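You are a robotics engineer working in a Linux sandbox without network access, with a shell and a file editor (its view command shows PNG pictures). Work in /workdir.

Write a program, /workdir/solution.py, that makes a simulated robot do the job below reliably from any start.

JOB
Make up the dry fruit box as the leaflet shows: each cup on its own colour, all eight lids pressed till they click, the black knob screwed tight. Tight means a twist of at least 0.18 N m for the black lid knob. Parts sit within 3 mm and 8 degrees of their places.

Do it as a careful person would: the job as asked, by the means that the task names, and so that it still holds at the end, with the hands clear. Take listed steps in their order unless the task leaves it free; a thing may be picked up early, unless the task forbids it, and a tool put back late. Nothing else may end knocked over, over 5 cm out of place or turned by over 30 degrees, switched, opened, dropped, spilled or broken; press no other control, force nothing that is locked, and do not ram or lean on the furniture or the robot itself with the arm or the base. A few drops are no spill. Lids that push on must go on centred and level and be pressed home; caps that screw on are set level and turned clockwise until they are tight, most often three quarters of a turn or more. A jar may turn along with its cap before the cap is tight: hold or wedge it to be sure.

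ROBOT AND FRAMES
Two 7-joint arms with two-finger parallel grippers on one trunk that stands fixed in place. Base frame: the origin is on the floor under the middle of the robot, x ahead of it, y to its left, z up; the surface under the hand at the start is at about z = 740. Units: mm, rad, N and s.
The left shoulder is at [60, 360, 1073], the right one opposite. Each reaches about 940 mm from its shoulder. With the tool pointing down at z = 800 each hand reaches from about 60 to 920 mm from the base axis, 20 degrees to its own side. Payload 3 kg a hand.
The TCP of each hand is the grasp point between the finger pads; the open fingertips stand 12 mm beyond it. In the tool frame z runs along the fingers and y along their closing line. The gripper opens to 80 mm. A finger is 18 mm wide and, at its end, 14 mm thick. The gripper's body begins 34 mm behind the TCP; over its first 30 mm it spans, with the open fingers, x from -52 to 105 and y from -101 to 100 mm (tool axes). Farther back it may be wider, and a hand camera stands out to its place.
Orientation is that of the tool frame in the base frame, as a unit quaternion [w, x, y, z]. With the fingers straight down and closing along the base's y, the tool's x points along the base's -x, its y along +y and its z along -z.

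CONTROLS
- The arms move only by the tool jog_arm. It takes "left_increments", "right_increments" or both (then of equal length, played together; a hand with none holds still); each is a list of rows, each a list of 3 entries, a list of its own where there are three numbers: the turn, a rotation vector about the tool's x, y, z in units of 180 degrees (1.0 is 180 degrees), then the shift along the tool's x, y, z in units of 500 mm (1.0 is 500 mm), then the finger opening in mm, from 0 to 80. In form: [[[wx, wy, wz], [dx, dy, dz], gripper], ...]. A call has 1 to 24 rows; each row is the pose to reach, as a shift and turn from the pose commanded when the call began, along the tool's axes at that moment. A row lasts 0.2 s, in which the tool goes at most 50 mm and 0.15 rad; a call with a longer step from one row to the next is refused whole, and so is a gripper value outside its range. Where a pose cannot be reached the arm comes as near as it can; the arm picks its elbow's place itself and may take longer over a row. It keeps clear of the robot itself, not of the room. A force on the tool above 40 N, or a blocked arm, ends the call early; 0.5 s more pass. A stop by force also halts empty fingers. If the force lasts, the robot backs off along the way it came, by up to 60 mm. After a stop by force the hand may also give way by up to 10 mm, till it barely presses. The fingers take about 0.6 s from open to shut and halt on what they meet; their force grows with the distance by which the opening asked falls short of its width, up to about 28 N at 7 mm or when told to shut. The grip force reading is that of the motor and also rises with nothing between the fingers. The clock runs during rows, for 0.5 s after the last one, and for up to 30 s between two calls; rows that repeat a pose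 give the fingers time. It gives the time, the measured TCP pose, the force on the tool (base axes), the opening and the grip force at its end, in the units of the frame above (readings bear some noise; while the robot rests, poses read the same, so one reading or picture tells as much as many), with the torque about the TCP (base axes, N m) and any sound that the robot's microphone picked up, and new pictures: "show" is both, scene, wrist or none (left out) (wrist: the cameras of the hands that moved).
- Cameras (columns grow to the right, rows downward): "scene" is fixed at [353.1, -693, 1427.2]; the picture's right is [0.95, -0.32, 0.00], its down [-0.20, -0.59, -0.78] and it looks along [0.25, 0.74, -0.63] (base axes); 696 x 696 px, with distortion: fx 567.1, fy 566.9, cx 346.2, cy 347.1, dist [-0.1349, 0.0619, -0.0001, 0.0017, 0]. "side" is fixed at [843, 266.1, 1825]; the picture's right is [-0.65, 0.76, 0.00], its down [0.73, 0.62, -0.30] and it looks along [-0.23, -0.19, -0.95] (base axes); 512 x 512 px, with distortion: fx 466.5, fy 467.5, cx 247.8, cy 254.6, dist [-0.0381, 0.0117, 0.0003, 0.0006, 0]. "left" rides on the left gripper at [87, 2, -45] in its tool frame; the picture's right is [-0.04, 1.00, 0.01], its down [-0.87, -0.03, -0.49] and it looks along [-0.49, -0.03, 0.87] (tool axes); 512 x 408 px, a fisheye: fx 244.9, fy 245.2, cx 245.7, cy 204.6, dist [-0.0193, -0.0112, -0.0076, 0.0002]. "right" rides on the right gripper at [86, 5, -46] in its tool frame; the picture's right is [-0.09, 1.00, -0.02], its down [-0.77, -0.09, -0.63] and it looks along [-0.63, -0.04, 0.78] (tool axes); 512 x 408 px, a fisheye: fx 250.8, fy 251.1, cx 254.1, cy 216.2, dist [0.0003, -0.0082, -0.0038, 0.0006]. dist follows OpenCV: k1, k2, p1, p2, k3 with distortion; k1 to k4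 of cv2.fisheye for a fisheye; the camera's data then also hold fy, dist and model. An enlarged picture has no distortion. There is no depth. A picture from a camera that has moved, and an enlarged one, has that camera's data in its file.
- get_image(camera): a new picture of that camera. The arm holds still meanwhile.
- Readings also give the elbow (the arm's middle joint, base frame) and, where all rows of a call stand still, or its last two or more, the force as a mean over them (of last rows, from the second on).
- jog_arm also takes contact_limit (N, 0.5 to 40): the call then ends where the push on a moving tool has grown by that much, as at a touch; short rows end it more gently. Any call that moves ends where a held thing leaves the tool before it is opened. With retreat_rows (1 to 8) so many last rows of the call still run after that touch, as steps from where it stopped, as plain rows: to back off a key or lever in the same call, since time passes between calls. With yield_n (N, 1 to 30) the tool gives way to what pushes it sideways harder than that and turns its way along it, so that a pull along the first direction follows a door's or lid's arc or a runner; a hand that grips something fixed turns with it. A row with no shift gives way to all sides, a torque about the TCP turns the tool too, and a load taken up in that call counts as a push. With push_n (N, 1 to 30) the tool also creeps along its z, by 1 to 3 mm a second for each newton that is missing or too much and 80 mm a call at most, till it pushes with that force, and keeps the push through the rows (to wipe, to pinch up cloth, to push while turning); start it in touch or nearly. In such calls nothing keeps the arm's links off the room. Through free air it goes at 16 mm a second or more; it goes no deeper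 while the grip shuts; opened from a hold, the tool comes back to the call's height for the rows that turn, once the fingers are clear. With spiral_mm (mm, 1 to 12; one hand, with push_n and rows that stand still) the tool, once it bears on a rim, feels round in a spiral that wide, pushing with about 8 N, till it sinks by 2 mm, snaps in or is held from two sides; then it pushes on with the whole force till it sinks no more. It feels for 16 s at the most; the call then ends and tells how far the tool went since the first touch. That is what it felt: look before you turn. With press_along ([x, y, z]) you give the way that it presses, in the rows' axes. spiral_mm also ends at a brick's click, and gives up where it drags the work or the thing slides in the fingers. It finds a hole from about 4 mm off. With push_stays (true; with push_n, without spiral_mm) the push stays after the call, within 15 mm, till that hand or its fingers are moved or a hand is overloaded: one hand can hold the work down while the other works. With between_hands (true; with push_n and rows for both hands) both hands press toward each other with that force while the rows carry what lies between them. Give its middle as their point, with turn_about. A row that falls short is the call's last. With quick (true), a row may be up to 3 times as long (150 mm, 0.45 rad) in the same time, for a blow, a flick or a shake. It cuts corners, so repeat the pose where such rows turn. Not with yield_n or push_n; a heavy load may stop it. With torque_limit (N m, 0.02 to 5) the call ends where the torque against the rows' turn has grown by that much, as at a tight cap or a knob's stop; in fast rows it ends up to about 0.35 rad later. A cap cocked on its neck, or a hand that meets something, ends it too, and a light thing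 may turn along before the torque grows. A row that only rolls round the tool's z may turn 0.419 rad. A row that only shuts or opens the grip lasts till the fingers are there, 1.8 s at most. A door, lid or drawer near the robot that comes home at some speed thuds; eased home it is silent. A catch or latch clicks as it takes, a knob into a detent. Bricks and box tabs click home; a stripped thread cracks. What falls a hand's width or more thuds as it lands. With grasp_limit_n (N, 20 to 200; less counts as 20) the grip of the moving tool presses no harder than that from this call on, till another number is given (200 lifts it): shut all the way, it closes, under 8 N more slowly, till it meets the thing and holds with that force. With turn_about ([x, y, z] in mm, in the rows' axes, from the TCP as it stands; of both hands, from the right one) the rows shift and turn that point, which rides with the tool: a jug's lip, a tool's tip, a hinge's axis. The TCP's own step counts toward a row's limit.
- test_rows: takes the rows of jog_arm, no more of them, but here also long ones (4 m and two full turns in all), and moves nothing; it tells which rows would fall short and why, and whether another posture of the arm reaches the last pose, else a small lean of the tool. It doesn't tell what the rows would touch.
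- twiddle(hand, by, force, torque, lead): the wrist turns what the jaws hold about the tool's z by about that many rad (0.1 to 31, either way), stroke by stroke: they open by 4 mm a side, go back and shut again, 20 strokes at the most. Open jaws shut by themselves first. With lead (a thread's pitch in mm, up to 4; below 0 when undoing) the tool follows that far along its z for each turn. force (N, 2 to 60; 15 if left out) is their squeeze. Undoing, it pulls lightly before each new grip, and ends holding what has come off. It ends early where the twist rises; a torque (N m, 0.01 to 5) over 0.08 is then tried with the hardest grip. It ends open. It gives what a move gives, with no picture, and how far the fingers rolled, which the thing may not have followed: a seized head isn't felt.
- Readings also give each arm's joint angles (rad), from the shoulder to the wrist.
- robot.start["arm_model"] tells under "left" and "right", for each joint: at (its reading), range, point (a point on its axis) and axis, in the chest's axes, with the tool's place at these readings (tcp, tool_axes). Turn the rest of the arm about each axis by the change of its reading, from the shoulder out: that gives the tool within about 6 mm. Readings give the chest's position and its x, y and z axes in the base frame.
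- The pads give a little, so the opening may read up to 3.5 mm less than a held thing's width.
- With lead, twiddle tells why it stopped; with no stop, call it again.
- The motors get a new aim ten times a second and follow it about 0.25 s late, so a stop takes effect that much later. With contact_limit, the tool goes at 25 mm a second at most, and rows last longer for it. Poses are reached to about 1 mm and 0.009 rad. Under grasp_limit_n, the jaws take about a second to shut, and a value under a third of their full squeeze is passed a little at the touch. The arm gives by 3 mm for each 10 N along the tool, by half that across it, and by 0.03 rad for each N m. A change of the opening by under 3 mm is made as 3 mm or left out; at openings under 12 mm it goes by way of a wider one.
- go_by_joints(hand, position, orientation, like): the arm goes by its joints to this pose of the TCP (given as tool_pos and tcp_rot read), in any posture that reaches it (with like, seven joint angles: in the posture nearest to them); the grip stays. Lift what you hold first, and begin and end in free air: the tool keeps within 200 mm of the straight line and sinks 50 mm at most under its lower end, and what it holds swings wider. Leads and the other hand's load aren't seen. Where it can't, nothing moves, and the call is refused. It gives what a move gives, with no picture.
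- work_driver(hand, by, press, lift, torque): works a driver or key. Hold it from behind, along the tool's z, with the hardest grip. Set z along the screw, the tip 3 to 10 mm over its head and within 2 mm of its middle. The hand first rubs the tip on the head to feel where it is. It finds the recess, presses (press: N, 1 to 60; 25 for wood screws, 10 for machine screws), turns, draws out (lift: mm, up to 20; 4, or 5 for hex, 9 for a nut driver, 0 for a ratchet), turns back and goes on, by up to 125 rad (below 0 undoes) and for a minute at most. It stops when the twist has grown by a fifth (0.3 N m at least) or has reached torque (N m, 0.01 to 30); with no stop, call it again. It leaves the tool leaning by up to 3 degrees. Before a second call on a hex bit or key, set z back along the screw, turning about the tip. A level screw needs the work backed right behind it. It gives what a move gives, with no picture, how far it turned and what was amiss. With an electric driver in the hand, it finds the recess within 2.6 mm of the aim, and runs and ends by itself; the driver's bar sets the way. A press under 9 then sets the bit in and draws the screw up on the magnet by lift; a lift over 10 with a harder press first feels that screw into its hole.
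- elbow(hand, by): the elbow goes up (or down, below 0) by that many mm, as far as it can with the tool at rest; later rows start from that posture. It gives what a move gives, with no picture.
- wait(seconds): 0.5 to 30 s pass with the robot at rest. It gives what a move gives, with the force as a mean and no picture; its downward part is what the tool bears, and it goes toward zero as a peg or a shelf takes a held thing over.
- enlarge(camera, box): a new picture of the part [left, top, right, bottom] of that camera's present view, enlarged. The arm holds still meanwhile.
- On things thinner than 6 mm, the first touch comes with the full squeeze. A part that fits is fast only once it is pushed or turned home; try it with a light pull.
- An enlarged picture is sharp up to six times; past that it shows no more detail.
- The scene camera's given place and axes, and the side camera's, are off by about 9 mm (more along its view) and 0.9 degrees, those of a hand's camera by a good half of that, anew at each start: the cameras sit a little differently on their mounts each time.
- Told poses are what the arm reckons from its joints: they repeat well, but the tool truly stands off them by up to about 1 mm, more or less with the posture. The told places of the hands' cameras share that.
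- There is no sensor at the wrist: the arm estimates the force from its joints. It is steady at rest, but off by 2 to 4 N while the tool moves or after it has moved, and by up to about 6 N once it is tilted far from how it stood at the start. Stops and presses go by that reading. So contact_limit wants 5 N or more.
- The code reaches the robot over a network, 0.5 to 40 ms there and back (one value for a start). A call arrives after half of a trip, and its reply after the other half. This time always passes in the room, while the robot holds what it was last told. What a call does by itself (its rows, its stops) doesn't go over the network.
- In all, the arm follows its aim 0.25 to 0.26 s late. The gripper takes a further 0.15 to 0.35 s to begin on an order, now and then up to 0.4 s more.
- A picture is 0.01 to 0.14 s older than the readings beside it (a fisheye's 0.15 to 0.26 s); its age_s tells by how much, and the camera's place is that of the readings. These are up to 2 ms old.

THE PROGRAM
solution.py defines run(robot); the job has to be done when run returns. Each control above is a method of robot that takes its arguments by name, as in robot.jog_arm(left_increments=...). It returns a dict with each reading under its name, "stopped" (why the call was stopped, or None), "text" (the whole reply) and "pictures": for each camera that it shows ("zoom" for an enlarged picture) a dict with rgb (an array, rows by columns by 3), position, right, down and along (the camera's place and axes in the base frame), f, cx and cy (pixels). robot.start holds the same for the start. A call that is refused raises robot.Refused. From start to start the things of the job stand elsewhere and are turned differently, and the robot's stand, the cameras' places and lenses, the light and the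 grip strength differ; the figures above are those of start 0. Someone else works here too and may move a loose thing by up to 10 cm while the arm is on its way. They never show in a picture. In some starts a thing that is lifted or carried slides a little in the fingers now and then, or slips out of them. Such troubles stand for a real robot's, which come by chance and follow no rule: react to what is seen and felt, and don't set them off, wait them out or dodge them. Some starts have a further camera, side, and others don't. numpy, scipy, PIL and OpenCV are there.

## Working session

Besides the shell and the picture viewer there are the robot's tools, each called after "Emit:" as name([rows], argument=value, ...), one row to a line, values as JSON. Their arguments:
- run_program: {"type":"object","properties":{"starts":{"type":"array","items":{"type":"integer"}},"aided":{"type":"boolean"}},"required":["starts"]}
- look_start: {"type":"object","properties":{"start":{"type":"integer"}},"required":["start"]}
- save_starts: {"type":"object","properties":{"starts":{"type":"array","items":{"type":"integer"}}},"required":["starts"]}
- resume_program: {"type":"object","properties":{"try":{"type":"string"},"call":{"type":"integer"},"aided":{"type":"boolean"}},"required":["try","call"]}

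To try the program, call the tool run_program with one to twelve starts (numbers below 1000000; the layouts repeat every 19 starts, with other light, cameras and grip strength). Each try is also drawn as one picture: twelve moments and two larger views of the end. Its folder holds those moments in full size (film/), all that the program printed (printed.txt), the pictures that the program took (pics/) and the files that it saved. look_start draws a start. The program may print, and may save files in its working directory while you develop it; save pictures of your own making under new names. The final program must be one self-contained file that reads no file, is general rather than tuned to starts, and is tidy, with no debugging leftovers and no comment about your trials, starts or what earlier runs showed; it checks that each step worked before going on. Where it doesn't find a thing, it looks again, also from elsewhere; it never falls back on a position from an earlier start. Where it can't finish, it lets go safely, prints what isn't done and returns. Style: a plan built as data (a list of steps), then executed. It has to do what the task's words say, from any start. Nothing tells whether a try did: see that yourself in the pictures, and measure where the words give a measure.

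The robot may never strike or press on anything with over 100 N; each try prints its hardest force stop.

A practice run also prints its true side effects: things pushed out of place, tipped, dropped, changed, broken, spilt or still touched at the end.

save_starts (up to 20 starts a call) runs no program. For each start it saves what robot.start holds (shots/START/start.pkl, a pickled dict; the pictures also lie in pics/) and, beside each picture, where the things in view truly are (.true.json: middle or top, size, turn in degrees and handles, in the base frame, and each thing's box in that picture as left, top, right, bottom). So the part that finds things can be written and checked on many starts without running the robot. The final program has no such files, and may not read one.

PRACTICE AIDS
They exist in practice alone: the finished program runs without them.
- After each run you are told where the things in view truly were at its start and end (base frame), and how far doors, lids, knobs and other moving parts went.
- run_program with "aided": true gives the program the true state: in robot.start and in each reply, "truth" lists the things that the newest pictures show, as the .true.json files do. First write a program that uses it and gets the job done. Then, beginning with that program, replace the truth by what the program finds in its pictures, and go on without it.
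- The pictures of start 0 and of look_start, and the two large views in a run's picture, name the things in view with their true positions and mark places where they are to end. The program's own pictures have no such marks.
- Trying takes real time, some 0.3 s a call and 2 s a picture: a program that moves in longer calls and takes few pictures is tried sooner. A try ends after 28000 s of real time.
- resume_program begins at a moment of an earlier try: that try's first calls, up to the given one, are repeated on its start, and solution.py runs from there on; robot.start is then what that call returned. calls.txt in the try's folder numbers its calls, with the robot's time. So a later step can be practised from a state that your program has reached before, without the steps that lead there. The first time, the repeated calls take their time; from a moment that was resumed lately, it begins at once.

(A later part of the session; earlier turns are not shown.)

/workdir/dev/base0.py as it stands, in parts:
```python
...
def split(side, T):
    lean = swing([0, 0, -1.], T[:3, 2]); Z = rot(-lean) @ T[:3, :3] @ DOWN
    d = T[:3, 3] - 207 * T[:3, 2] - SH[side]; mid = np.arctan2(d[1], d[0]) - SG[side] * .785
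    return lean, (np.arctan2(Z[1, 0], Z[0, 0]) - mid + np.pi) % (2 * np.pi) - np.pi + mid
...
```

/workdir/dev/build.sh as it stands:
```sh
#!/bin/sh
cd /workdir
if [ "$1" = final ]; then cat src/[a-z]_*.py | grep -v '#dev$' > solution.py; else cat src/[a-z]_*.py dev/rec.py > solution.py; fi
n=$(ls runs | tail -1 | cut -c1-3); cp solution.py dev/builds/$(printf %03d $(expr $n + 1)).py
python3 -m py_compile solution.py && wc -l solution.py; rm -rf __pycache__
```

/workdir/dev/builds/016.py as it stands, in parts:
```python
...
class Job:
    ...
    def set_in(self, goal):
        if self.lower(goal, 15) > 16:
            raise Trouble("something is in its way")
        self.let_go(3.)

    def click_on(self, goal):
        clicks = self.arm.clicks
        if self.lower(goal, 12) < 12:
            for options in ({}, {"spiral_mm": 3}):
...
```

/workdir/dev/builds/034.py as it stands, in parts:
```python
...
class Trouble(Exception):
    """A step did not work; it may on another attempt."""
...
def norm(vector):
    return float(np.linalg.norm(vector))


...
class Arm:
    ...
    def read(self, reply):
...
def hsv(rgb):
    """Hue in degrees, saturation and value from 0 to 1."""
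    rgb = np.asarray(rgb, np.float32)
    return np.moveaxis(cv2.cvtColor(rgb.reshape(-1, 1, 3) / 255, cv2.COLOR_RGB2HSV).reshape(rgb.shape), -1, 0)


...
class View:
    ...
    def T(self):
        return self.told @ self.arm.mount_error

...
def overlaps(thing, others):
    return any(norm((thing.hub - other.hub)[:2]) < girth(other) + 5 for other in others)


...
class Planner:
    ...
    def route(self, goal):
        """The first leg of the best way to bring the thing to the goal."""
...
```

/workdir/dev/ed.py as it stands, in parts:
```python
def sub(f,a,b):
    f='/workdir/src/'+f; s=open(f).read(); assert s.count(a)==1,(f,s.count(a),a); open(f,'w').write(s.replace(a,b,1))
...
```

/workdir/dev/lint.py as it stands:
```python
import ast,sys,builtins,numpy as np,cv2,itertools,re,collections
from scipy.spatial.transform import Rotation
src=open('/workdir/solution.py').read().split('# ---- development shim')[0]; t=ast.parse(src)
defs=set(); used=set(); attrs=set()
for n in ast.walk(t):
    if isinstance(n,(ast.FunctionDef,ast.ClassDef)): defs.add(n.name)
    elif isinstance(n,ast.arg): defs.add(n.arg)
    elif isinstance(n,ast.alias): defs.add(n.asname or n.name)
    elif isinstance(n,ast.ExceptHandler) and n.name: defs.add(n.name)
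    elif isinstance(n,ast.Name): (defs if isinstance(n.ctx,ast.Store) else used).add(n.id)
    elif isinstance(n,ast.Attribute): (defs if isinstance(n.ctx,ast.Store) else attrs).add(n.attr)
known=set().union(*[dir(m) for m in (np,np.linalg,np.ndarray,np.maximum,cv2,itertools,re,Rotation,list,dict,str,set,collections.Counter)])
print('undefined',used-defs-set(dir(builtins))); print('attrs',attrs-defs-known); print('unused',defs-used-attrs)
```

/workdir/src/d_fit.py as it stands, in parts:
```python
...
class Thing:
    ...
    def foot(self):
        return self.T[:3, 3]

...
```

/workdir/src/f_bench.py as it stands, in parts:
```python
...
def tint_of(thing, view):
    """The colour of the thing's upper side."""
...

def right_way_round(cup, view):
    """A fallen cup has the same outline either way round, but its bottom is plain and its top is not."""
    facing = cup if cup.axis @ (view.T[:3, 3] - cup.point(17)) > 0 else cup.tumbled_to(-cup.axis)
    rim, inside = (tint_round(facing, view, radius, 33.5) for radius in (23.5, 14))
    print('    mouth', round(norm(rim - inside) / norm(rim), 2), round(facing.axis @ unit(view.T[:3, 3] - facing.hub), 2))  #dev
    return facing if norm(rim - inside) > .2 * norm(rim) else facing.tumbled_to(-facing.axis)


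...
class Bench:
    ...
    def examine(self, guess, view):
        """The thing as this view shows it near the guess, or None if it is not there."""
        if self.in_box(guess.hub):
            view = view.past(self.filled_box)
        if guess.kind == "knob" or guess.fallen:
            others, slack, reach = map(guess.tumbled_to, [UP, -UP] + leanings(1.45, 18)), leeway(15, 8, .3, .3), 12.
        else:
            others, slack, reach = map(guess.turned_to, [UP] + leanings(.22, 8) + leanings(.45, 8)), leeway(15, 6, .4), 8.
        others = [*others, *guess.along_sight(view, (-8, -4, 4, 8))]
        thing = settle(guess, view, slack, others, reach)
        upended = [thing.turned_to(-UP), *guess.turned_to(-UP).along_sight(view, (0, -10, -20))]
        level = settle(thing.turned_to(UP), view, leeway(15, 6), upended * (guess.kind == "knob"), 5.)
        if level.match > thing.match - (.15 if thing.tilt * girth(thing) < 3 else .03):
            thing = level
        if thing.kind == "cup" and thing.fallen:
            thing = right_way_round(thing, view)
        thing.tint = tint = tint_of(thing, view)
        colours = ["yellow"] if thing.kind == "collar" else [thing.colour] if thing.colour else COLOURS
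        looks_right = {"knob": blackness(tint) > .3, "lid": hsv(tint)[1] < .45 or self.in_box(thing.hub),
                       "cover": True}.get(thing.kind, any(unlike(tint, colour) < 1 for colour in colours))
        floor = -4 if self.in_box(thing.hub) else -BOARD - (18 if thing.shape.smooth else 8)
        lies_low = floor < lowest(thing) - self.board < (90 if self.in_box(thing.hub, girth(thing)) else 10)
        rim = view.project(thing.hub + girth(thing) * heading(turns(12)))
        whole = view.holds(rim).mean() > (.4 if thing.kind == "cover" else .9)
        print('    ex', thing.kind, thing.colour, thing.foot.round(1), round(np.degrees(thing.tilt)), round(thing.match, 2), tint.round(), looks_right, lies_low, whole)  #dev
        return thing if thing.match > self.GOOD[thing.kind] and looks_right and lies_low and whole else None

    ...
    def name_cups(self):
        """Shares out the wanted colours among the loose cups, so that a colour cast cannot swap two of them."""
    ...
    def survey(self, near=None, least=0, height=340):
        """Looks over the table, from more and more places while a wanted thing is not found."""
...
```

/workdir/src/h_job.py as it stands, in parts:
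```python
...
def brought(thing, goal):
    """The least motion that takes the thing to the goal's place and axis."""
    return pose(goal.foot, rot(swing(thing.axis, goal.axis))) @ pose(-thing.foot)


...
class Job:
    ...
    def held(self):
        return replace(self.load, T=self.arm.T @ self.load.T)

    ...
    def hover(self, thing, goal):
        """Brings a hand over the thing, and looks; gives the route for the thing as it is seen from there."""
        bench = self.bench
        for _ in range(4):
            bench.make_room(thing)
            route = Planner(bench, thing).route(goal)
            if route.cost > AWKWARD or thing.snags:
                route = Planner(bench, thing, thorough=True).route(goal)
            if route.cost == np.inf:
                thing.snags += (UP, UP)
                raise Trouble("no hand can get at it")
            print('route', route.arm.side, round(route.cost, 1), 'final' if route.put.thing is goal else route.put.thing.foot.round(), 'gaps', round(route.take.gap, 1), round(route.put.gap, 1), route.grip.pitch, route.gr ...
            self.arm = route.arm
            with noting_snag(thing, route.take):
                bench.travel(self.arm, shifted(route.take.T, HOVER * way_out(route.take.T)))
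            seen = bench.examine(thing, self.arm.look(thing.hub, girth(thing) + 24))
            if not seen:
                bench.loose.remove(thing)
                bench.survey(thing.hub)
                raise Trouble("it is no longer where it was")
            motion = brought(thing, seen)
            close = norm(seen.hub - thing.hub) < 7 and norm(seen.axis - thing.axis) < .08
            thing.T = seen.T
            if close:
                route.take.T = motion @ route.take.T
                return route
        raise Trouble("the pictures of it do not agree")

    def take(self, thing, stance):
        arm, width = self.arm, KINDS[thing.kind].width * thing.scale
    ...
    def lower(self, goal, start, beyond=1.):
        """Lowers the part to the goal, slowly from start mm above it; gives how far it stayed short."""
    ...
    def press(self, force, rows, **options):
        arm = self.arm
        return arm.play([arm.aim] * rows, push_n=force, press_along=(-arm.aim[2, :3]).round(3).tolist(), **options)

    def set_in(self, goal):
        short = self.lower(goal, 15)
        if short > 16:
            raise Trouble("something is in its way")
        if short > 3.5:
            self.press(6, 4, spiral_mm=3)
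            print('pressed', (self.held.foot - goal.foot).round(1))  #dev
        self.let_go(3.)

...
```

```bash
cd /workdir; for d in runs/0{23,25,28,29,32,33}_*; do n=$(grep -c "spiral_mm" $d/printed.txt); echo -n "$(basename $d):$n "; done; echo; grep -v "^$" runs/033_start30045/printed.txt | awk '/^STEP/{s=$0} s!~/lid/ && s~/cup/' | grep -E "^STEP|route|in hand|track box|lower|pressed|PLACED|spiral|^grip" | cut -c1-330 | head -120
```

```text
023_start122:4 023_start123:3 023_start124:1 023_start125:2 023_start126:5 023_start127:3 023_start128:2 023_start129:2 023_start130:0 023_start131:3 023_start132:2 025_start133:2 025_start134:0 025_start135:2 025_start136:2 025_start137:2 025_start138:1 025_start139:0 025_start140:2 025_start145:0 025_start149:3 025_start150:2 025_start151:7 028_start2006:2 028_start2012:4 028_start2013:5 028_start2017:0 028_start30007:2 028_start30012:1 028_start30017:1 028_start30018:1 029_start2006:2 029_start2017:2 032_start30004:2 032_start30007:2 032_start30026:2 032_start30045:4 033_start30026:3 033_start30045:3 033_start39998:2 033_start39999:0 033_start40001:0 033_start40003:0 033_start40006:1 033_start40008:2 033_start40012:1 033_start40013:1 
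STEP red cup
route right 0.0 final gaps 68.1 37.4 0 0 0
grip -0.2 [-0.1 -0.3  0.4]
in hand [ 0.3 -0.4 -0.7] 0.94 [ 0.  -0.2 -0. ] 0.94 foot [-0.3 -0.4 28.4]
track box [ 0.9  0.4 -0. ] -0.1 0.97
lower [-0.3 -0.1 14.9]
lower [-0.1  0.4  6. ]
lower [0.1 0.5 5.9]
  #83 175.5 r [576.3, -93.2, 789.7] F [-1.8, 2.9, 3.9] Tz -0.12 w 48.9 32.0 {'push_n': 6, 'spiral_mm': 3} ['the right tool went since the first touch: [3.5, -0.2, -0.1]']
pressed [ 3.9 -0.3 -0.9]
PLACED red cup [ 3.4 -0.3  0.3] 0.86 free 0 0 0.86
track box [ 3.7 -0.1 -0.1] -5.1 0.93
STEP blue cup
route right 0.0 final gaps 26.5 4.4 0 0 0
grip -0.8 [0.1 0.3 0. ]
in hand [-0.3 -0.3 -0.6] 0.93 [ 0.   0.1 -0. ] 0.93 foot [ 0.5 -0.4 27.9]
track box [ 0.9 -0.3 -2. ] 0.6 0.9
lower [ 0.3  0.6 15. ]
lower [-0.2 -0.7 -0.6]
PLACED blue cup [-0.2 -0.4  0.1] 0.94 free 0 0 0.94
track box [-0.4 -0.1 -0.1] 0.1 0.9
STEP yellow cup
route left 2.1 final gaps 26.1 2.8 -0.25 2.5 3
grip -0.4 [ 0.5 -0.2  0.2]
in hand [ 0.1  0.  -1.1] 0.78 [ 0.   0.6 -0. ] 0.78 foot [ 9.5  0.1 30.6]
track box [-0.1 -0.   0. ] -0.6 0.95
lower [ 0.3 -0.1 15. ]
lower [-0.1  0.1 -0.8]
PLACED yellow cup [ 1.3 -0.3 -0.3] 0.88 free 1 0 0.88
track box [ 0.9 -1.1 -0.4] 0.6 0.97
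STEP purple cup
route right 3.0 final gaps 35.4 2.1 0.25 0 6
grip -0.8 [-0.6  0.1 -0.7]
route left 3.1 final gaps 4.9 2.1 0.25 0 6
grip -0.9 [ 0.2 -0.9  0.2]
in hand [ 0.  -0.1  0. ] 0.93 [0.  0.4 0. ] 0.92 foot [-5.5 -0.1 32.8]
track box [ 1.6 -1.1 -0.8] 0.1 0.87
lower [-0.4 -0.6 15. ]
lower [0.3 0.1 7. ]
lower [0.2 0.1 6.1]
  #206 402.1 l [543.0, -128.0, 794.1] F [-4.3, -0.3, 5.6] Tz 0.25 w 48.3 31.2 {'push_n': 6, 'spiral_mm': 3} ['the left tool went since the first touch: [3.2, 3.7, -0.2]']
pressed [ 3.9  3.4 -0.2]
PLACED purple cup [3.4 3.7 0.6] 0.83 free 0 1 0.79
track box [ 5.8  0.3 -0.8] -4.0 0.86
STEP orange cup
route right 2.1 final gaps 93.9 2.8 0.25 -2.5 3
grip -0.8 [-0.8  1.2  0.3]
in hand [-0.2  0.  -0.9] 0.93 [ 0.  -0.1  0. ] 0.94 foot [-9.6 -0.1 30.5]
track box [-0.2 -0.9  1.3] 0.4 0.84
lower [ 0.2  0.4 14.8]
lower [-0.3  0.2  7.1]
lower [-0.1  0.3  6.6]
  #227 452.4 r [534.8, -72.3, 793.6] F [0.3, 3.0, 2.7] Tz -0.22 w 48.4 30.0 {'push_n': 6, 'spiral_mm': 3} ['the right tool went since the first touch: [3.0, 0.0, -0.1]']
pressed [ 2.9  0.8 -0. ]
PLACED orange cup [ 1.6 -0.3  0.8] 0.92 free 0 1 0.94
track box [ 0.8 -2.2 -0.7] -2.0 0.88
STEP white cup
route right 3.9 final gaps 130.5 0.6 -0.12 2.5 6
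grip -3.4 [ 0.1 -0.9  0.1]
in hand [ 0.2 -0.4 -0.6] 0.87 [ 0.   0.3 -0. ] 0.92 foot [ 5.7 -0.4 33.8]
track box [ 0.5  1.  -0.3] 0.2 0.92
lower [-0.2 -0.5 14.7]
lower [-0.3 -0.7  6.7]
lower [-0.1 -0.1  0.3]
PLACED white cup [ 1.1 -0.5  0.7] 0.87 free 0 1 0.87
track box [ 1.6 -0.   0.2] -0.1 0.8
STEP green cup
route right 8.8 final gaps 66.2 -2.4 0.25 -4.5 6
grip -0.4 [-0.1 -0.3  0.7]
in hand [-0.2  0.3 -0.8] 0.9 [ 0.  -0.1  0. ] 0.89 foot [-11.1  -0.2  34. ]
track box [-1.4 -0.9 -0.4] -0.4 0.8
lower [ 0.4 -0.3 14.8]
lower [0.  0.4 0.4]
PLACED green cup [ 0.4 -0.9  0.5] 0.78 free 0 1 0.79
track box [ 0.3 -1.2 -0.5] -0.3 0.88
```

```bash
cd /workdir; python3 - <<'EOF'
import glob,re,numpy as np
out=[]
for f in sorted(glob.glob('runs/0[23]*/printed.txt')):
    L=open(f).read().split('\n'); step=''; low=''
    for i,l in enumerate(L):
        if l.startswith('STEP'): step=l[5:]
        if l.startswith('lower'): low=l
        if 'spiral_mm' in l:
            m=re.search(r'first touch: (\[.*?\])',l)
            out.append((step.split()[-1] if 'lid' not in step else 'lid', f.split('/')[1], low, m and m[1], L[i+1], l.split('}')[-1][:0] if m and l.count("', '")==0 else l.split('}')[-1][:150]))
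for o in sorted(out): print(*o)
EOF
```

```text
Traceback (most recent call last):
  File "<stdin>", line 10, in <module>
IndexError: list index out of range
```

```bash
cd /workdir; python3 - <<'EOF'
import glob,re,numpy as np
out=[]
for f in sorted(glob.glob('runs/0[23]*/printed.txt')):
    L=open(f).read().split('\n')+['']; step=''; low=''
    for i,l in enumerate(L):
        if l.startswith('STEP'): step=l[5:]
        if l.startswith('lower'): low=l
        if 'spiral_mm' in l:
            m=re.search(r'first touch: (\[.*?\])',l)
            out.append((step.split()[-1] if 'lid' not in step else 'lid', f.split('/')[1].replace('start',''), low[-6:], m[1] if m else '', L[i+1][7:], '' if m and l.count("', '")==0 else l.split('}')[-1][:90]))
for o in sorted(out): print(*o)
EOF
```

```text
Traceback (most recent call last):
  File "<stdin>", line 10, in <module>
IndexError: list index out of range
```

```bash
cd /workdir; python3 - <<'EOF'
import glob,re,numpy as np
out=[]
for f in sorted(glob.glob('runs/0[23]*/printed.txt')):
    L=open(f).read().split('\n'); step=''; low=''
    for i,l in enumerate(L):
        if l.startswith('STEP'): step=l[5:]
        if l.startswith('lower'): low=l
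        if 'spiral_mm' in l and step:
            m=re.search(r'first touch: (\[.*?\])',l)
            out.append((step.split()[-1] if 'lid' not in step else 'lid', f.split('/')[1].replace('start',''), low[-6:], m[1] if m else '', L[i+1][7:], '' if m and l.count("', '")==0 else l.split('}')[-1][:90]))
for o in sorted(out): print(*o)
EOF
```

```text
cup 020_114   6.7] [1.3, 4.0, -0.2]  [ 1.5  3.6 -0.2] 
cup 020_116   7.9] [-0.1, 0.2, -8.1]  [-0.3  0.2 -0.2]  ['the right tool went since the first touch: [-0.1, 0.2, -8.1]', 'stopped in row 4 (right
cup 020_116 .  7.] [-2.7, 2.9, -0.2]  [-2.5  3.1 -0.5] 
cup 020_117 3 6.5] [-0.9, -1.1, -9.0]  [-0.9 -0.9 -2.6]  ['the right tool went since the first touch: [-0.9, -1.1, -9.0]', 'stopped in row 4 (righ
cup 020_118 2 6.4] [0.1, 4.0, -0.2]  [ 0.1  4.  -0.5] 
cup 020_119   6.8] [0.6, 3.6, -0.1]  [0.5 3.2 0.4] 
cup 020_120   4.9] [1.1, 0.1, -6.3]  [ 0.7  0.6 -0.9]  ['the right tool went since the first touch: [1.1, 0.1, -6.3]', 'stopped in row 4 (right 
cup 023_122   8.2] [-1.1, 0.0, -7.4]  [-1.1 -0.6  0.5]  ['the right tool went since the first touch: [-1.1, 0.0, -7.4]', 'stopped in row 4 (right
cup 023_122   8.6] [-0.3, -0.5, -7.7]  [-1.  -0.2  1.2]  ['the right tool went since the first touch: [-0.3, -0.5, -7.7]', 'stopped in row 4 (righ
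cup 023_122   9.4] [-0.7, 1.8, -9.9]  [-1.   0.4 -0.6]  ['the right tool went since the first touch: [-0.7, 1.8, -9.9]', 'stopped in row 4 (right
cup 023_122 2 9. ] [-0.8, -0.1, -8.1]  [-1.  -0.   0.8]  ['the right tool went since the first touch: [-0.8, -0.1, -8.1]', 'stopped in row 4 (righ
cup 023_123   6.5] [0.7, -3.0, 0.0]  [ 1.  -3.2  0.3] 
cup 023_123   7.9] [-0.8, -0.5, -7.0]  [-1.2 -0.1  0.9]  ['the right tool went since the first touch: [-0.8, -0.5, -7.0]', 'stopped in row 4 (righ
cup 023_123   8.1] [0.0, -0.9, -7.6]  [-0.2 -1.   0.5]  ['the right tool went since the first touch: [0.0, -0.9, -7.6]', 'stopped in row 4 (right
cup 023_124 5 8.8] [-0.6, 0.6, -7.6]  [-0.6  0.9  1.2]  ['the left tool went since the first touch: [-0.6, 0.6, -7.6]', 'stopped in row 4 (left h
cup 023_125   6.6] [-0.1, 0.7, -6.8]  [-0.1 -0.2 -0.4]  ['the right tool went since the first touch: [-0.1, 0.7, -6.8]', 'stopped in row 4 (right
cup 023_125   7.8] [-0.9, -0.5, -7.6]  [-1.2 -0.3  0.3]  ['the right tool went since the first touch: [-0.9, -0.5, -7.6]', 'stopped in row 4 (righ
cup 023_126   7.1] [2.5, 1.6, -0.2]  [ 2.6  1.4 -0.4] 
cup 023_126   7.6] [-0.3, -1.1, -7.5]  [-0.6 -1.7  0.2]  ['the right tool went since the first touch: [-0.3, -1.1, -7.5]', 'stopped in row 4 (righ
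cup 023_126   7.6] [1.2, 0.5, -7.5]  [0.6 1.  0.1]  ['the left tool went since the first touch: [1.2, 0.5, -7.5]', 'stopped in row 4 (left ha
cup 023_126   8.2] [-0.4, 0.2, -7.8]  [-0.6 -0.2  0.4]  ['the right tool went since the first touch: [-0.4, 0.2, -7.8]', 'stopped in row 4 (right
cup 023_126   8.6] [1.6, 0.0, -7.8]  [ 1.7 -0.2  0.8]  ['the left tool went since the first touch: [1.6, 0.0, -7.8]', 'stopped in row 4 (left ha
cup 023_127   6.7] [-0.2, -0.8, -7.1]  [-0.3 -0.7 -0.2]  ['the right tool went since the first touch: [-0.2, -0.8, -7.1]', 'stopped in row 4 (righ
cup 023_127   7.5] [-0.3, 0.1, -7.2]  [-0.4  0.   0.3]  ['the right tool went since the first touch: [-0.3, 0.1, -7.2]', 'stopped in row 4 (right
cup 023_127 2 7.6] [-0.6, -0.4, -7.7]  [-0.3 -0.2 -0. ]  ['the right tool went since the first touch: [-0.6, -0.4, -7.7]', 'stopped in row 4 (righ
cup 023_128   6.6] [1.0, -3.4, -0.1]  [ 1.3 -3.5 -0.5] 
cup 023_128   7.2] [0.5, -0.3, -6.8]  [0.  0.4 0.4]  ['the left tool went since the first touch: [0.5, -0.3, -6.8]', 'stopped in row 4 (left h
cup 023_129   7.6] [-0.4, -0.8, -7.2]  [-0.5 -0.8  0.3]  ['the right tool went since the first touch: [-0.4, -0.8, -7.2]', 'stopped in row 4 (righ
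cup 023_129 8 9.5] [-0.5, 0.6, -7.5]  [-0.1  1.5  1.8]  ['the left tool went since the first touch: [-0.5, 0.6, -7.5]', 'stopped in row 4 (left h
cup 023_131   7.2] [-0.7, -1.4, -0.1]  [ 0.1 -1.9  0. ] 
cup 023_131   7.8] [-0.9, 0.1, -7.9]  [-0.5 -0.5  0. ]  ['the right tool went since the first touch: [-0.9, 0.1, -7.9]', 'stopped in row 4 (right
cup 023_131   8.1] [-0.4, -0.2, -8.0]  [-0.4 -0.3  0.2]  ['the right tool went since the first touch: [-0.4, -0.2, -8.0]', 'stopped in row 4 (righ
cup 023_132   6.4] [-0.8, -0.9, -6.5]  [-1.2 -0.7 -0.4]  ['the right tool went since the first touch: [-0.8, -0.9, -6.5]', 'stopped in row 4 (righ
cup 023_132   7. ] [1.3, -0.4, -6.7]  [ 1.2 -0.   0.3]  ['the right tool went since the first touch: [1.3, -0.4, -6.7]', 'stopped in row 4 (right
cup 025_133   7.2] [-0.6, -0.2, -7.5]  [-0.8 -0.  -0.6]  ['the right tool went since the first touch: [-0.6, -0.2, -7.5]', 'stopped in row 4 (righ
cup 025_133   7.8] [-0.2, -1.0, -7.9]  [-0.3 -1.6 -0.1]  ['the right tool went since the first touch: [-0.2, -1.0, -7.9]', 'stopped in row 4 (righ
cup 025_135   8. ] [-0.5, -0.3, -7.8]  [-0.5 -0.1  0.2]  ['the right tool went since the first touch: [-0.5, -0.3, -7.8]', 'stopped in row 4 (righ
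cup 025_135   9.1] [1.0, -0.8, -8.6]  [ 0.9 -1.4  0.5]  ['the right tool went since the first touch: [1.0, -0.8, -8.6]', 'stopped in row 4 (right
cup 025_136   7.1] [-0.2, -0.7, -7.4]  [-0.2 -0.4 -0.4]  ['the right tool went since the first touch: [-0.2, -0.7, -7.4]', 'stopped in row 4 (righ
cup 025_136   8.6] [-0.4, 0.3, -7.6]  [-1.3  0.5  1. ]  ['the left tool went since the first touch: [-0.4, 0.3, -7.6]', 'stopped in row 4 (left h
cup 025_137  11. ] [0.0, -0.1, -6.6]  [-0.4  0.5  1.6]  ['the left tool went since the first touch: [0.0, -0.1, -6.6]', 'stopped in row 4 (left h
cup 025_137 1 7.8] [-0.1, 0.0, -7.4]  [-0.  -0.1  0.3]  ['the left tool went since the first touch: [-0.1, 0.0, -7.4]', 'stopped in row 4 (left h
cup 025_138   7.8] [-0.6, 0.6, -7.1]  [-0.5  0.2  0.7]  ['the left tool went since the first touch: [-0.6, 0.6, -7.1]', 'stopped in row 4 (left h
cup 025_140   7.9] [-1.0, -0.4, -7.6]  [-1.1 -0.4  0.1]  ['the right tool went since the first touch: [-1.0, -0.4, -7.6]', 'stopped in row 4 (righ
cup 025_140  11. ] [-3.1, 1.1, -10.0]  [-4.7  0.2  1.1]  ['the left tool went since the first touch: [-3.1, 1.1, -10.0]', 'stopped in row 4 (left 
cup 025_149   6.9] [-0.1, 0.0, -6.7]  [ 0.5 -0.8  0.2]  ['the right tool went since the first touch: [-0.1, 0.0, -6.7]', 'stopped in row 4 (right
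cup 025_149   7. ] [1.5, -2.7, -0.2]  [ 1.9 -3.1  0.3] 
cup 025_149   8.4] [-0.6, -0.5, -7.5]  [-0.  -1.   0.7]  ['the right tool went since the first touch: [-0.6, -0.5, -7.5]', 'stopped in row 4 (righ
cup 025_150   7.4] [-0.4, -0.4, -7.7]  [-0.4  0.1 -0.4]  ['the right tool went since the first touch: [-0.4, -0.4, -7.7]', 'stopped in row 4 (righ
cup 025_150   8.2] [-1.6, 0.0, -7.5]  [-1.8  0.1  0.7]  ['the right tool went since the first touch: [-1.6, 0.0, -7.5]', 'stopped in row 4 (right
cup 025_151   7.1] [-0.9, 0.1, -7.1]  [-0.7 -0.4  0.2]  ['the left tool went since the first touch: [-0.9, 0.1, -7.1]', 'stopped in row 4 (left h
cup 025_151   7.4] [-0.5, -0.4, -7.2]  [ 0.2 -0.4 -0. ]  ['the right tool went since the first touch: [-0.5, -0.4, -7.2]', 'stopped in row 4 (righ
cup 025_151   7.5] [-0.8, 3.2, -0.1]  [-0.5  2.7  0.9] 
cup 025_151   8.3] [-0.8, -0.2, -6.9]  [-0.5 -0.4  1.2]  ['the right tool went since the first touch: [-0.8, -0.2, -6.9]', 'stopped in row 4 (righ
cup 025_151   8.5] [-0.4, -0.8, -7.2]  [-0.4 -0.6  1.3]  ['the right tool went since the first touch: [-0.4, -0.8, -7.2]', 'stopped in row 4 (righ
cup 025_151   8.7] [-0.5, -0.9, -7.7]  [-0.6 -1.2  1.2]  ['the right tool went since the first touch: [-0.5, -0.9, -7.7]', 'stopped in row 4 (righ
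cup 025_151   9.8] [-2.2, -0.2, -8.2]  [-2.1 -0.1  1.6]  ['the left tool went since the first touch: [-2.2, -0.2, -8.2]', 'stopped in row 4 (left 
cup 028_2006   5.8] [1.1, 3.4, 0.0]  [ 1.3  3.3 -0.7] 
cup 028_2006   6.9] [-0.1, 4.7, -0.1]  [-0.3  5.  -0. ] 
cup 028_2012   6.9] [2.7, 2.3, -0.1]  [ 2.6  2.6 -0.5] 
cup 028_2012   7.2] [2.5, 1.6, -0.2]  [ 2.6  1.6 -0.1] 
cup 028_2012   8.4] [0.1, -0.7, -8.6]  [ 0.  -0.7 -0.3]  ['the right tool went since the first touch: [0.1, -0.7, -8.6]', 'stopped in row 4 (right
cup 028_2012   9.5] [0.5, 0.0, -7.7]  [ 1.  -0.8  2.1]  ['the right tool went since the first touch: [0.5, 0.0, -7.7]', 'stopped in row 4 (right 
cup 028_2013   7. ] [0.3, -0.5, -6.7]  [ 0.5 -0.3  0.3]  ['the right tool went since the first touch: [0.3, -0.5, -6.7]', 'stopped in row 4 (right
cup 028_2013   7.1] [-0.1, 0.5, -6.6]  [-0.5  0.6  0.5]  ['the left tool went since the first touch: [-0.1, 0.5, -6.6]', 'stopped in row 4 (left h
cup 028_2013   7.4] [-0.7, -0.5, -7.3]  [-1.1 -1.  -0.1]  ['the right tool went since the first touch: [-0.7, -0.5, -7.3]', 'stopped in row 4 (righ
cup 028_2013   7.7] [0.3, 0.2, -7.4]  [0.5 0.6 0.1]  ['the right tool went since the first touch: [0.3, 0.2, -7.4]', 'stopped in row 4 (right 
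cup 028_2013   7.7] [0.6, -0.9, -7.8]  [ 0.8 -0.6 -0. ]  ['the right tool went since the first touch: [0.6, -0.9, -7.8]', 'stopped in row 4 (right
cup 028_30007   6.6] [-1.0, 0.3, -6.4]  [-1.  -0.2  0.1]  ['the right tool went since the first touch: [-1.0, 0.3, -6.4]', 'stopped in row 4 (right
cup 028_30007   6.8] [-0.2, -0.1, -6.9]  [-0.4 -0.7 -0.2]  ['the right tool went since the first touch: [-0.2, -0.1, -6.9]', 'stopped in row 4 (righ
cup 028_30012   6.1] [2.7, 1.7, -0.1]  [ 2.7  1.7 -0.8] 
cup 028_30017   7. ] [-0.6, -0.4, -7.0]  [-0.7 -0.  -0.2]  ['the right tool went since the first touch: [-0.6, -0.4, -7.0]', 'stopped in row 4 (righ
cup 028_30018   6.1] [1.1, 3.5, -0.2]  [ 1.3  3.9 -0.8] 
cup 032_30004   8.8] [-0.1, 0.3, -7.7]  [-1.2  0.5  0.7]  ['the left tool went since the first touch: [-0.1, 0.3, -7.7]', 'stopped in row 4 (left h
cup 032_30004 3 7.3] [-0.9, 0.0, -7.5]  [-0.8  0.4 -0.4]  ['the left tool went since the first touch: [-0.9, 0.0, -7.5]', 'stopped in row 4 (left h
cup 032_30007   7.3] [-0.7, 0.2, -7.1]  [-1.5 -0.3  0. ]  ['the right tool went since the first touch: [-0.7, 0.2, -7.1]', 'stopped in row 4 (right
cup 032_30007   7.5] [-0.3, -1.4, -6.9]  [ 0.4 -1.6  0.3]  ['the right tool went since the first touch: [-0.3, -1.4, -6.9]', 'stopped in row 4 (righ
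cup 032_30026   6.5] [-0.6, 0.2, -6.7]  [-1.   0.1 -0.3]  ['the right tool went since the first touch: [-0.6, 0.2, -6.7]', 'stopped in row 4 (right
cup 032_30026   7.8] [-0.4, -0.5, -6.7]  [-1.  -0.5  1.2]  ['the right tool went since the first touch: [-0.4, -0.5, -6.7]', 'stopped in row 4 (righ
cup 032_30045   6.8] [0.2, 0.1, -6.4]  [-0.4  0.3  0. ]  ['the right tool went since the first touch: [0.2, 0.1, -6.4]', 'stopped in row 4 (right 
cup 032_30045   7.1] [-1.0, 0.0, -6.6]  [-1.1 -0.3  0.4]  ['the right tool went since the first touch: [-1.0, 0.0, -6.6]', 'stopped in row 4 (right
cup 032_30045   7.2] [-0.2, -0.7, -7.1]  [-0.2 -0.5  0.2]  ['the right tool went since the first touch: [-0.2, -0.7, -7.1]', 'stopped in row 4 (righ
cup 032_30045   8.6] [-0.2, -0.5, -7.0]  [-0.6 -0.2  1.5]  ['the right tool went since the first touch: [-0.2, -0.5, -7.0]', 'stopped in row 4 (righ
cup 033_30026   6.3] [-0.1, -0.2, -6.7]  [-0.2  0.1 -0.4]  ['the right tool went since the first touch: [-0.1, -0.2, -6.7]', 'stopped in row 4 (righ
cup 033_30026   6.8] [-0.4, -0.2, -6.7]  [-0.5  0.5 -0. ]  ['the left tool went since the first touch: [-0.4, -0.2, -6.7]', 'stopped in row 4 (left 
cup 033_30026   7.2] [0.4, -0.2, -7.1]  [ 0.2 -0.7  0.1]  ['the right tool went since the first touch: [0.4, -0.2, -7.1]', 'stopped in row 4 (right
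cup 033_30045   6.6] [3.0, 0.0, -0.1]  [ 2.9  0.8 -0. ] 
cup 033_30045 1 6.1] [3.2, 3.7, -0.2]  [ 3.9  3.4 -0.2] 
cup 033_30045 5 5.9] [3.5, -0.2, -0.1]  [ 3.9 -0.3 -0.9] 
cup 033_39998   7.3] [-1.3, -0.3, -7.5]  [-0.8  0.4 -0.6]  ['the left tool went since the first touch: [-1.3, -0.3, -7.5]', 'stopped in row 4 (left 
cup 033_39998   7.7] [-0.3, -0.3, -7.5]  [-0.1  0.1  0.3]  ['the left tool went since the first touch: [-0.3, -0.3, -7.5]', 'stopped in row 4 (left 
cup 033_40006   5.6] [3.0, 1.2, -0.4]  [ 2.9  0.8 -1.5] 
cup 033_40008   6.4] [2.9, 1.2, -0.1]  [ 3.4  1.3 -0.1] 
cup 033_40008   7.7] [-0.4, 0.3, -7.3]  [-0.8  0.4  0.6]  ['the left tool went since the first touch: [-0.4, 0.3, -7.3]', 'stopped in row 4 (left h
cup 033_40012   8.1] [1.6, -0.2, -6.6]  [ 2.3 -1.1  1.6]  ['the right tool went since the first touch: [1.6, -0.2, -6.6]', 'stopped in row 4 (right
cup 033_40013   8.2] [0.6, 3.7, -7.6]  [0.  2.2 0.6]  ['the right tool went since the first touch: [0.6, 3.7, -7.6]', 'stopped in row 4 (right 
```

```bash
cd /workdir/dev; cat ed.py; python3 - <<'EOF'
from ed import *
sub('h_job.py','''        short = self.lower(goal, 15)
        if short > 16:
            raise Trouble("something is in its way")
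        if short > 3.5:
            self.press(6, 4, spiral_mm=3)
            print('pressed', (self.held.foot - goal.foot).round(1))  #dev
''','''        if self.lower(goal, 15) > 16:
            raise Trouble("something is in its way")
        for force, rows, options in ((8, 10, {}), (6, 4, {"spiral_mm": 3})):
            if self.held.foot[2] > goal.foot[2] + 3.5:
                self.press(force, rows, **options)
                print('pressed', (self.held.foot - goal.foot).round(1))  #dev
''')
sub('h_job.py','''                bench.survey(thing.hub)
                raise Trouble("it is no longer where it was")
            motion = brought(thing, seen)
            close = norm(seen.hub - thing.hub) < 7 and norm(seen.axis - thing.axis) < .08
            thing.T = seen.T
''','''                bench.survey(thing.hub)
                for same in (other for other in bench.loose if overlaps(other, [thing])):
                    same.snags = (*thing.snags, route.take.T[:3, 1])
                raise Trouble("it is no longer seen where it was")
            motion = brought(thing, seen)
            close = norm(seen.hub - thing.hub) < 7 and norm(seen.axis - thing.axis) < .08
            thing.T, thing.tint = seen.T, seen.tint
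            bench.name_cups()
            if thing not in bench.loose or thing.part != goal.part:
                raise Trouble("from close by it has another colour")
''')
sub('f_bench.py','''        thing.tint = tint = tint_of(thing, view)
''','''        tint = tint_of(thing, view)
        if len(guess.tint) and thing.match > .8 and norm(thing.hub - guess.hub) < 7:
            tint = least_glaring(thing.kind, tint, guess.tint)
        thing.tint = tint
''')
sub('f_bench.py','''def right_way_round(cup, view):''','''def least_glaring(kind, *tints):
    """Glare makes a colour paler and black lighter."""
    return max(tints, key=blackness if kind == "knob" else lambda tint: hsv(tint)[1])


def right_way_round(cup, view):''')
EOF
sed -n 110,240p ../src/d_fit.py
```

```text
def sub(f,a,b):
    f='/workdir/src/'+f; s=open(f).read(); assert s.count(a)==1,(f,s.count(a),a); open(f,'w').write(s.replace(a,b,1))
def span(f,a,z,b):
    """Replaces from a up to (not including) z; z=None: to the end."""
    f='/workdir/src/'+f; s=open(f).read(); i=s.index(a); j=len(s) if z is None else s.index(z,i+1); open(f,'w').write(s[:i]+b+s[j:])

    def trace(self, view):
        """Its outline in a view: the shape's points, their pixels, the normals there, pixels per mm."""
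        eye = view.T[:3, 3]
        points, along = self.shape.outline(self.local(eye))
        room = carried(self.T, points * self.scale)
        uv = view.project(room)
        tangent = view.project(room + along @ self.T[:3, :3].T) - uv
        length = np.linalg.norm(tangent, axis=1) + 1e-9
        normal = np.stack([tangent[:, 1], -tangent[:, 0]], 1) / length[:, None]
        keep = view.holds(uv) & ~view.behind_fingers(room)
        for screen in view.screens:
            keep &= ~screen.shape.hides(screen.local(room), screen.local(eye))
        return points[keep], uv[keep], normal[keep], float(np.max(length[keep], initial=.1))


def slopes_across(view, uv, normal, span):
    """How fast the colour changes along each normal, at offsets of up to span pixels."""
    offsets = np.arange(-span - 1, span + 1.01, .5)
    across = uv[:, None] + normal[:, None] * offsets[:, None]
    tangent = normal[:, None, ::-1] * [1, -1]
    profile = sum(sample(view.smooth, across + k * tangent) for k in (-1.5, 0, 1.5)) / 3
    slope = np.linalg.norm(profile[:, 2:] - profile[:, :-2], axis=-1)
    return slope[:, :-2], slope[:, 1:-1], slope[:, 2:], offsets[2:-2]


def find_edges(thing, view, reach):
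    """Seeks the edge near each outline point, up to reach (mm) across it."""
    points, uv, normal, density = thing.trace(view)
    if len(points) < 8:
        return (view, points[:0], uv[:0], normal[:0]), np.zeros(0, bool)
    span = float(np.clip(reach * density, 1.5, 30))
    before, at, after, offsets = slopes_across(view, uv, normal, span)
    worth = (at >= before) * (at > after) * np.minimum(at, 30) * np.exp(-(offsets / span) ** 2)
    best = np.arange(len(uv)), worth.argmax(1)
    bend = np.minimum(before[best] - 2 * at[best] + after[best], -1e-6)
    offset = offsets[best[1]] + .25 * (before[best] - after[best]) / bend
    found = (worth[best] > 0) & (at[best] > view.faintest)
    close = found & (np.abs(offset) < max(.8, .5 * density))
    return (view, points[found], (uv + normal * offset[:, None])[found], normal[found]), close


def slide(thing, view, reach):
    """Shifts the thing level, by up to reach (mm), to where most edges lie under its outline."""
    points, uv, normal, density = thing.trace(view)
    if len(points) < 20:
        return replace(thing, match=0.)
    grid = np.linspace(-reach, reach, 13)
    shifts = np.array([(x, y, 0) for x in grid for y in grid])
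    middle = thing.hub
    moves = (view.project(middle + shifts) - view.project(middle)) @ normal.T
    before, at, after, offsets = slopes_across(view, uv, normal, np.abs(moves).max() + 1)
    crests = ((at >= before) * (at > after) * at ** 2 / (at ** 2 + (2 * view.faintest) ** 2)).astype(np.float32)
    width = 2 * int(max(1, density * reach / 6)) + 1
    crests = cv2.blur(cv2.dilate(crests, np.ones((1, width))), (width, 1))
    columns = np.clip(np.round((moves - offsets[0]) * 2).astype(int), 0, len(offsets) - 1)
    scores = crests[np.arange(len(uv)), columns].mean(1)
    return replace(thing, T=shifted(thing.T, shifts[scores.argmax()]), match=float(scores.max()))


def leeway(shift=0., rise=0., tilt=0., turn=0 * UP, scale=0., mount=0.):
    """The ways in which a fit may change a thing, a row for each, as long as it may be expected to be off."""
    ways = np.diag([shift, shift, rise, tilt, tilt, 0., scale, *[mount * 5] * 3, *[mount * .01] * 3])
    ways[5, 3:6] = turn
    return ways[ways.any(1)]


def fit(thing, views, slack, reaches=(2.5, 1.8, 1.2, 1.), marks=None):
    """The thing moved so that its outline lies on the edges in the views.

    marks are matches to begin with. With leeway for the mount, the camera's is corrected too.
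    """
    values, units = np.zeros(len(slack)), np.eye(len(slack))
    arm = views[0].arm
    mount, pivot = arm.mount_error, thing.hub

    def state(amounts):
        x = amounts @ slack
        T = pose(pivot + x[:3], rot(x[3:6])) @ shifted(thing.T, -pivot)
        arm.mount_error = mount @ pose(x[7:10], rot(x[10:13]))
        return replace(thing, T=T, scale=thing.scale + x[6])

    def misses(amounts, matches):
        moved = state(amounts)
        return np.concatenate([((view.project(carried(moved.T, points * moved.scale)) - uv) * normal).sum(1)
                               for view, points, uv, normal in matches])

    for reach in ([None] * 2 if marks else []) + list(reaches):
        matches = marks if reach is None else [find_edges(state(values), view, reach)[0] for view in views]
        miss = misses(values, matches)
        if len(miss) < 12:
            break
        slopes = np.stack([misses(values + step, matches) - miss for step in units * 1e-3], 1) * 1e3
        change = 0 * values
        for _ in range(5):
            left = miss + slopes @ change
            weighted = slopes.T * .3 / (1 + (left / max(.5, 2 * np.median(np.abs(left)))) ** 2)
            change = -np.linalg.solve(weighted @ slopes + units, weighted @ miss + values)
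        values += change
    result = state(values)
    result.match = agreement(result, views)
    return result


def agreement(thing, views):
    """The share of the outline that lies on edges; a thing that the box mostly hides cannot score high."""
    close = np.concatenate([find_edges(thing, view, 1.6)[1] for view in views])
    bare = [view.past(*(screen for screen in view.screens if screen.kind != "box")) for view in views if view.screens]
    return float(close.sum() / max(len(close), 30, .5 * sum(len(thing.trace(view)[0]) for view in bare)))


def settle(thing, view, slack, others=(), reach=8.):
    """The best fit near the thing's place; one of the other guesses has to fit clearly better."""
    thorough = thing.shape.smooth or thing.fallen
    others = sorted((slide(guess, view, reach) for guess in others), key=lambda guess: -guess.match)
    guesses = [slide(thing, view, reach)] + others[:None if thorough else 5]
    reaches = (5, 4, 3) * thorough + (2.5, 1.8, 1.2, 1.)
    fits = [fit(slide(guess, view, min(reach, 3.)), [view], slack, reaches) for guess in guesses]
    return max(fits, key=lambda found: found.match + .04 * (found is fits[0]) - .08 * (found.tilt > 2))


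def leanings(tilt, count):
    """Directions all round at a tilt from the vertical."""
    return list(UP * np.cos(tilt) + heading(turns(count)) * np.sin(tilt))
```

```bash
cd /workdir/dev; python3 - <<'EOF'
from ed import *
sub('f_bench.py','''        if len(guess.tint) and thing.match > .8 and''','''        if len(guess.tint) and thing.kind != "lid" and thing.match > .8 and''')
EOF
cd ..; dev/build.sh; python3 dev/lint.py; cat dev/sum.sh
```

```text
1715 solution.py
undefined set()
attrs {'jog_arm', 'get_image', 'enlarge', 'Refused'}
unused {'_', 'click_on', 'set_in', '__init__', '__str__', 'screw_on', 'run', 'slip_on'}
#!/bin/sh
for d in /workdir/runs/$1_*; do echo "== ${d##*start}: $(grep -h '^The box\|^Stopped\|^Traceback\|^knob: twist' $d/printed.txt | tr '\n' ' ')"; grep "^[a-z][a-z ]*: " $d/printed.txt | grep -v twist | sed 's/did not get to where it was sent//; s/; the commanded.*//' | cut -c1-130; done
```

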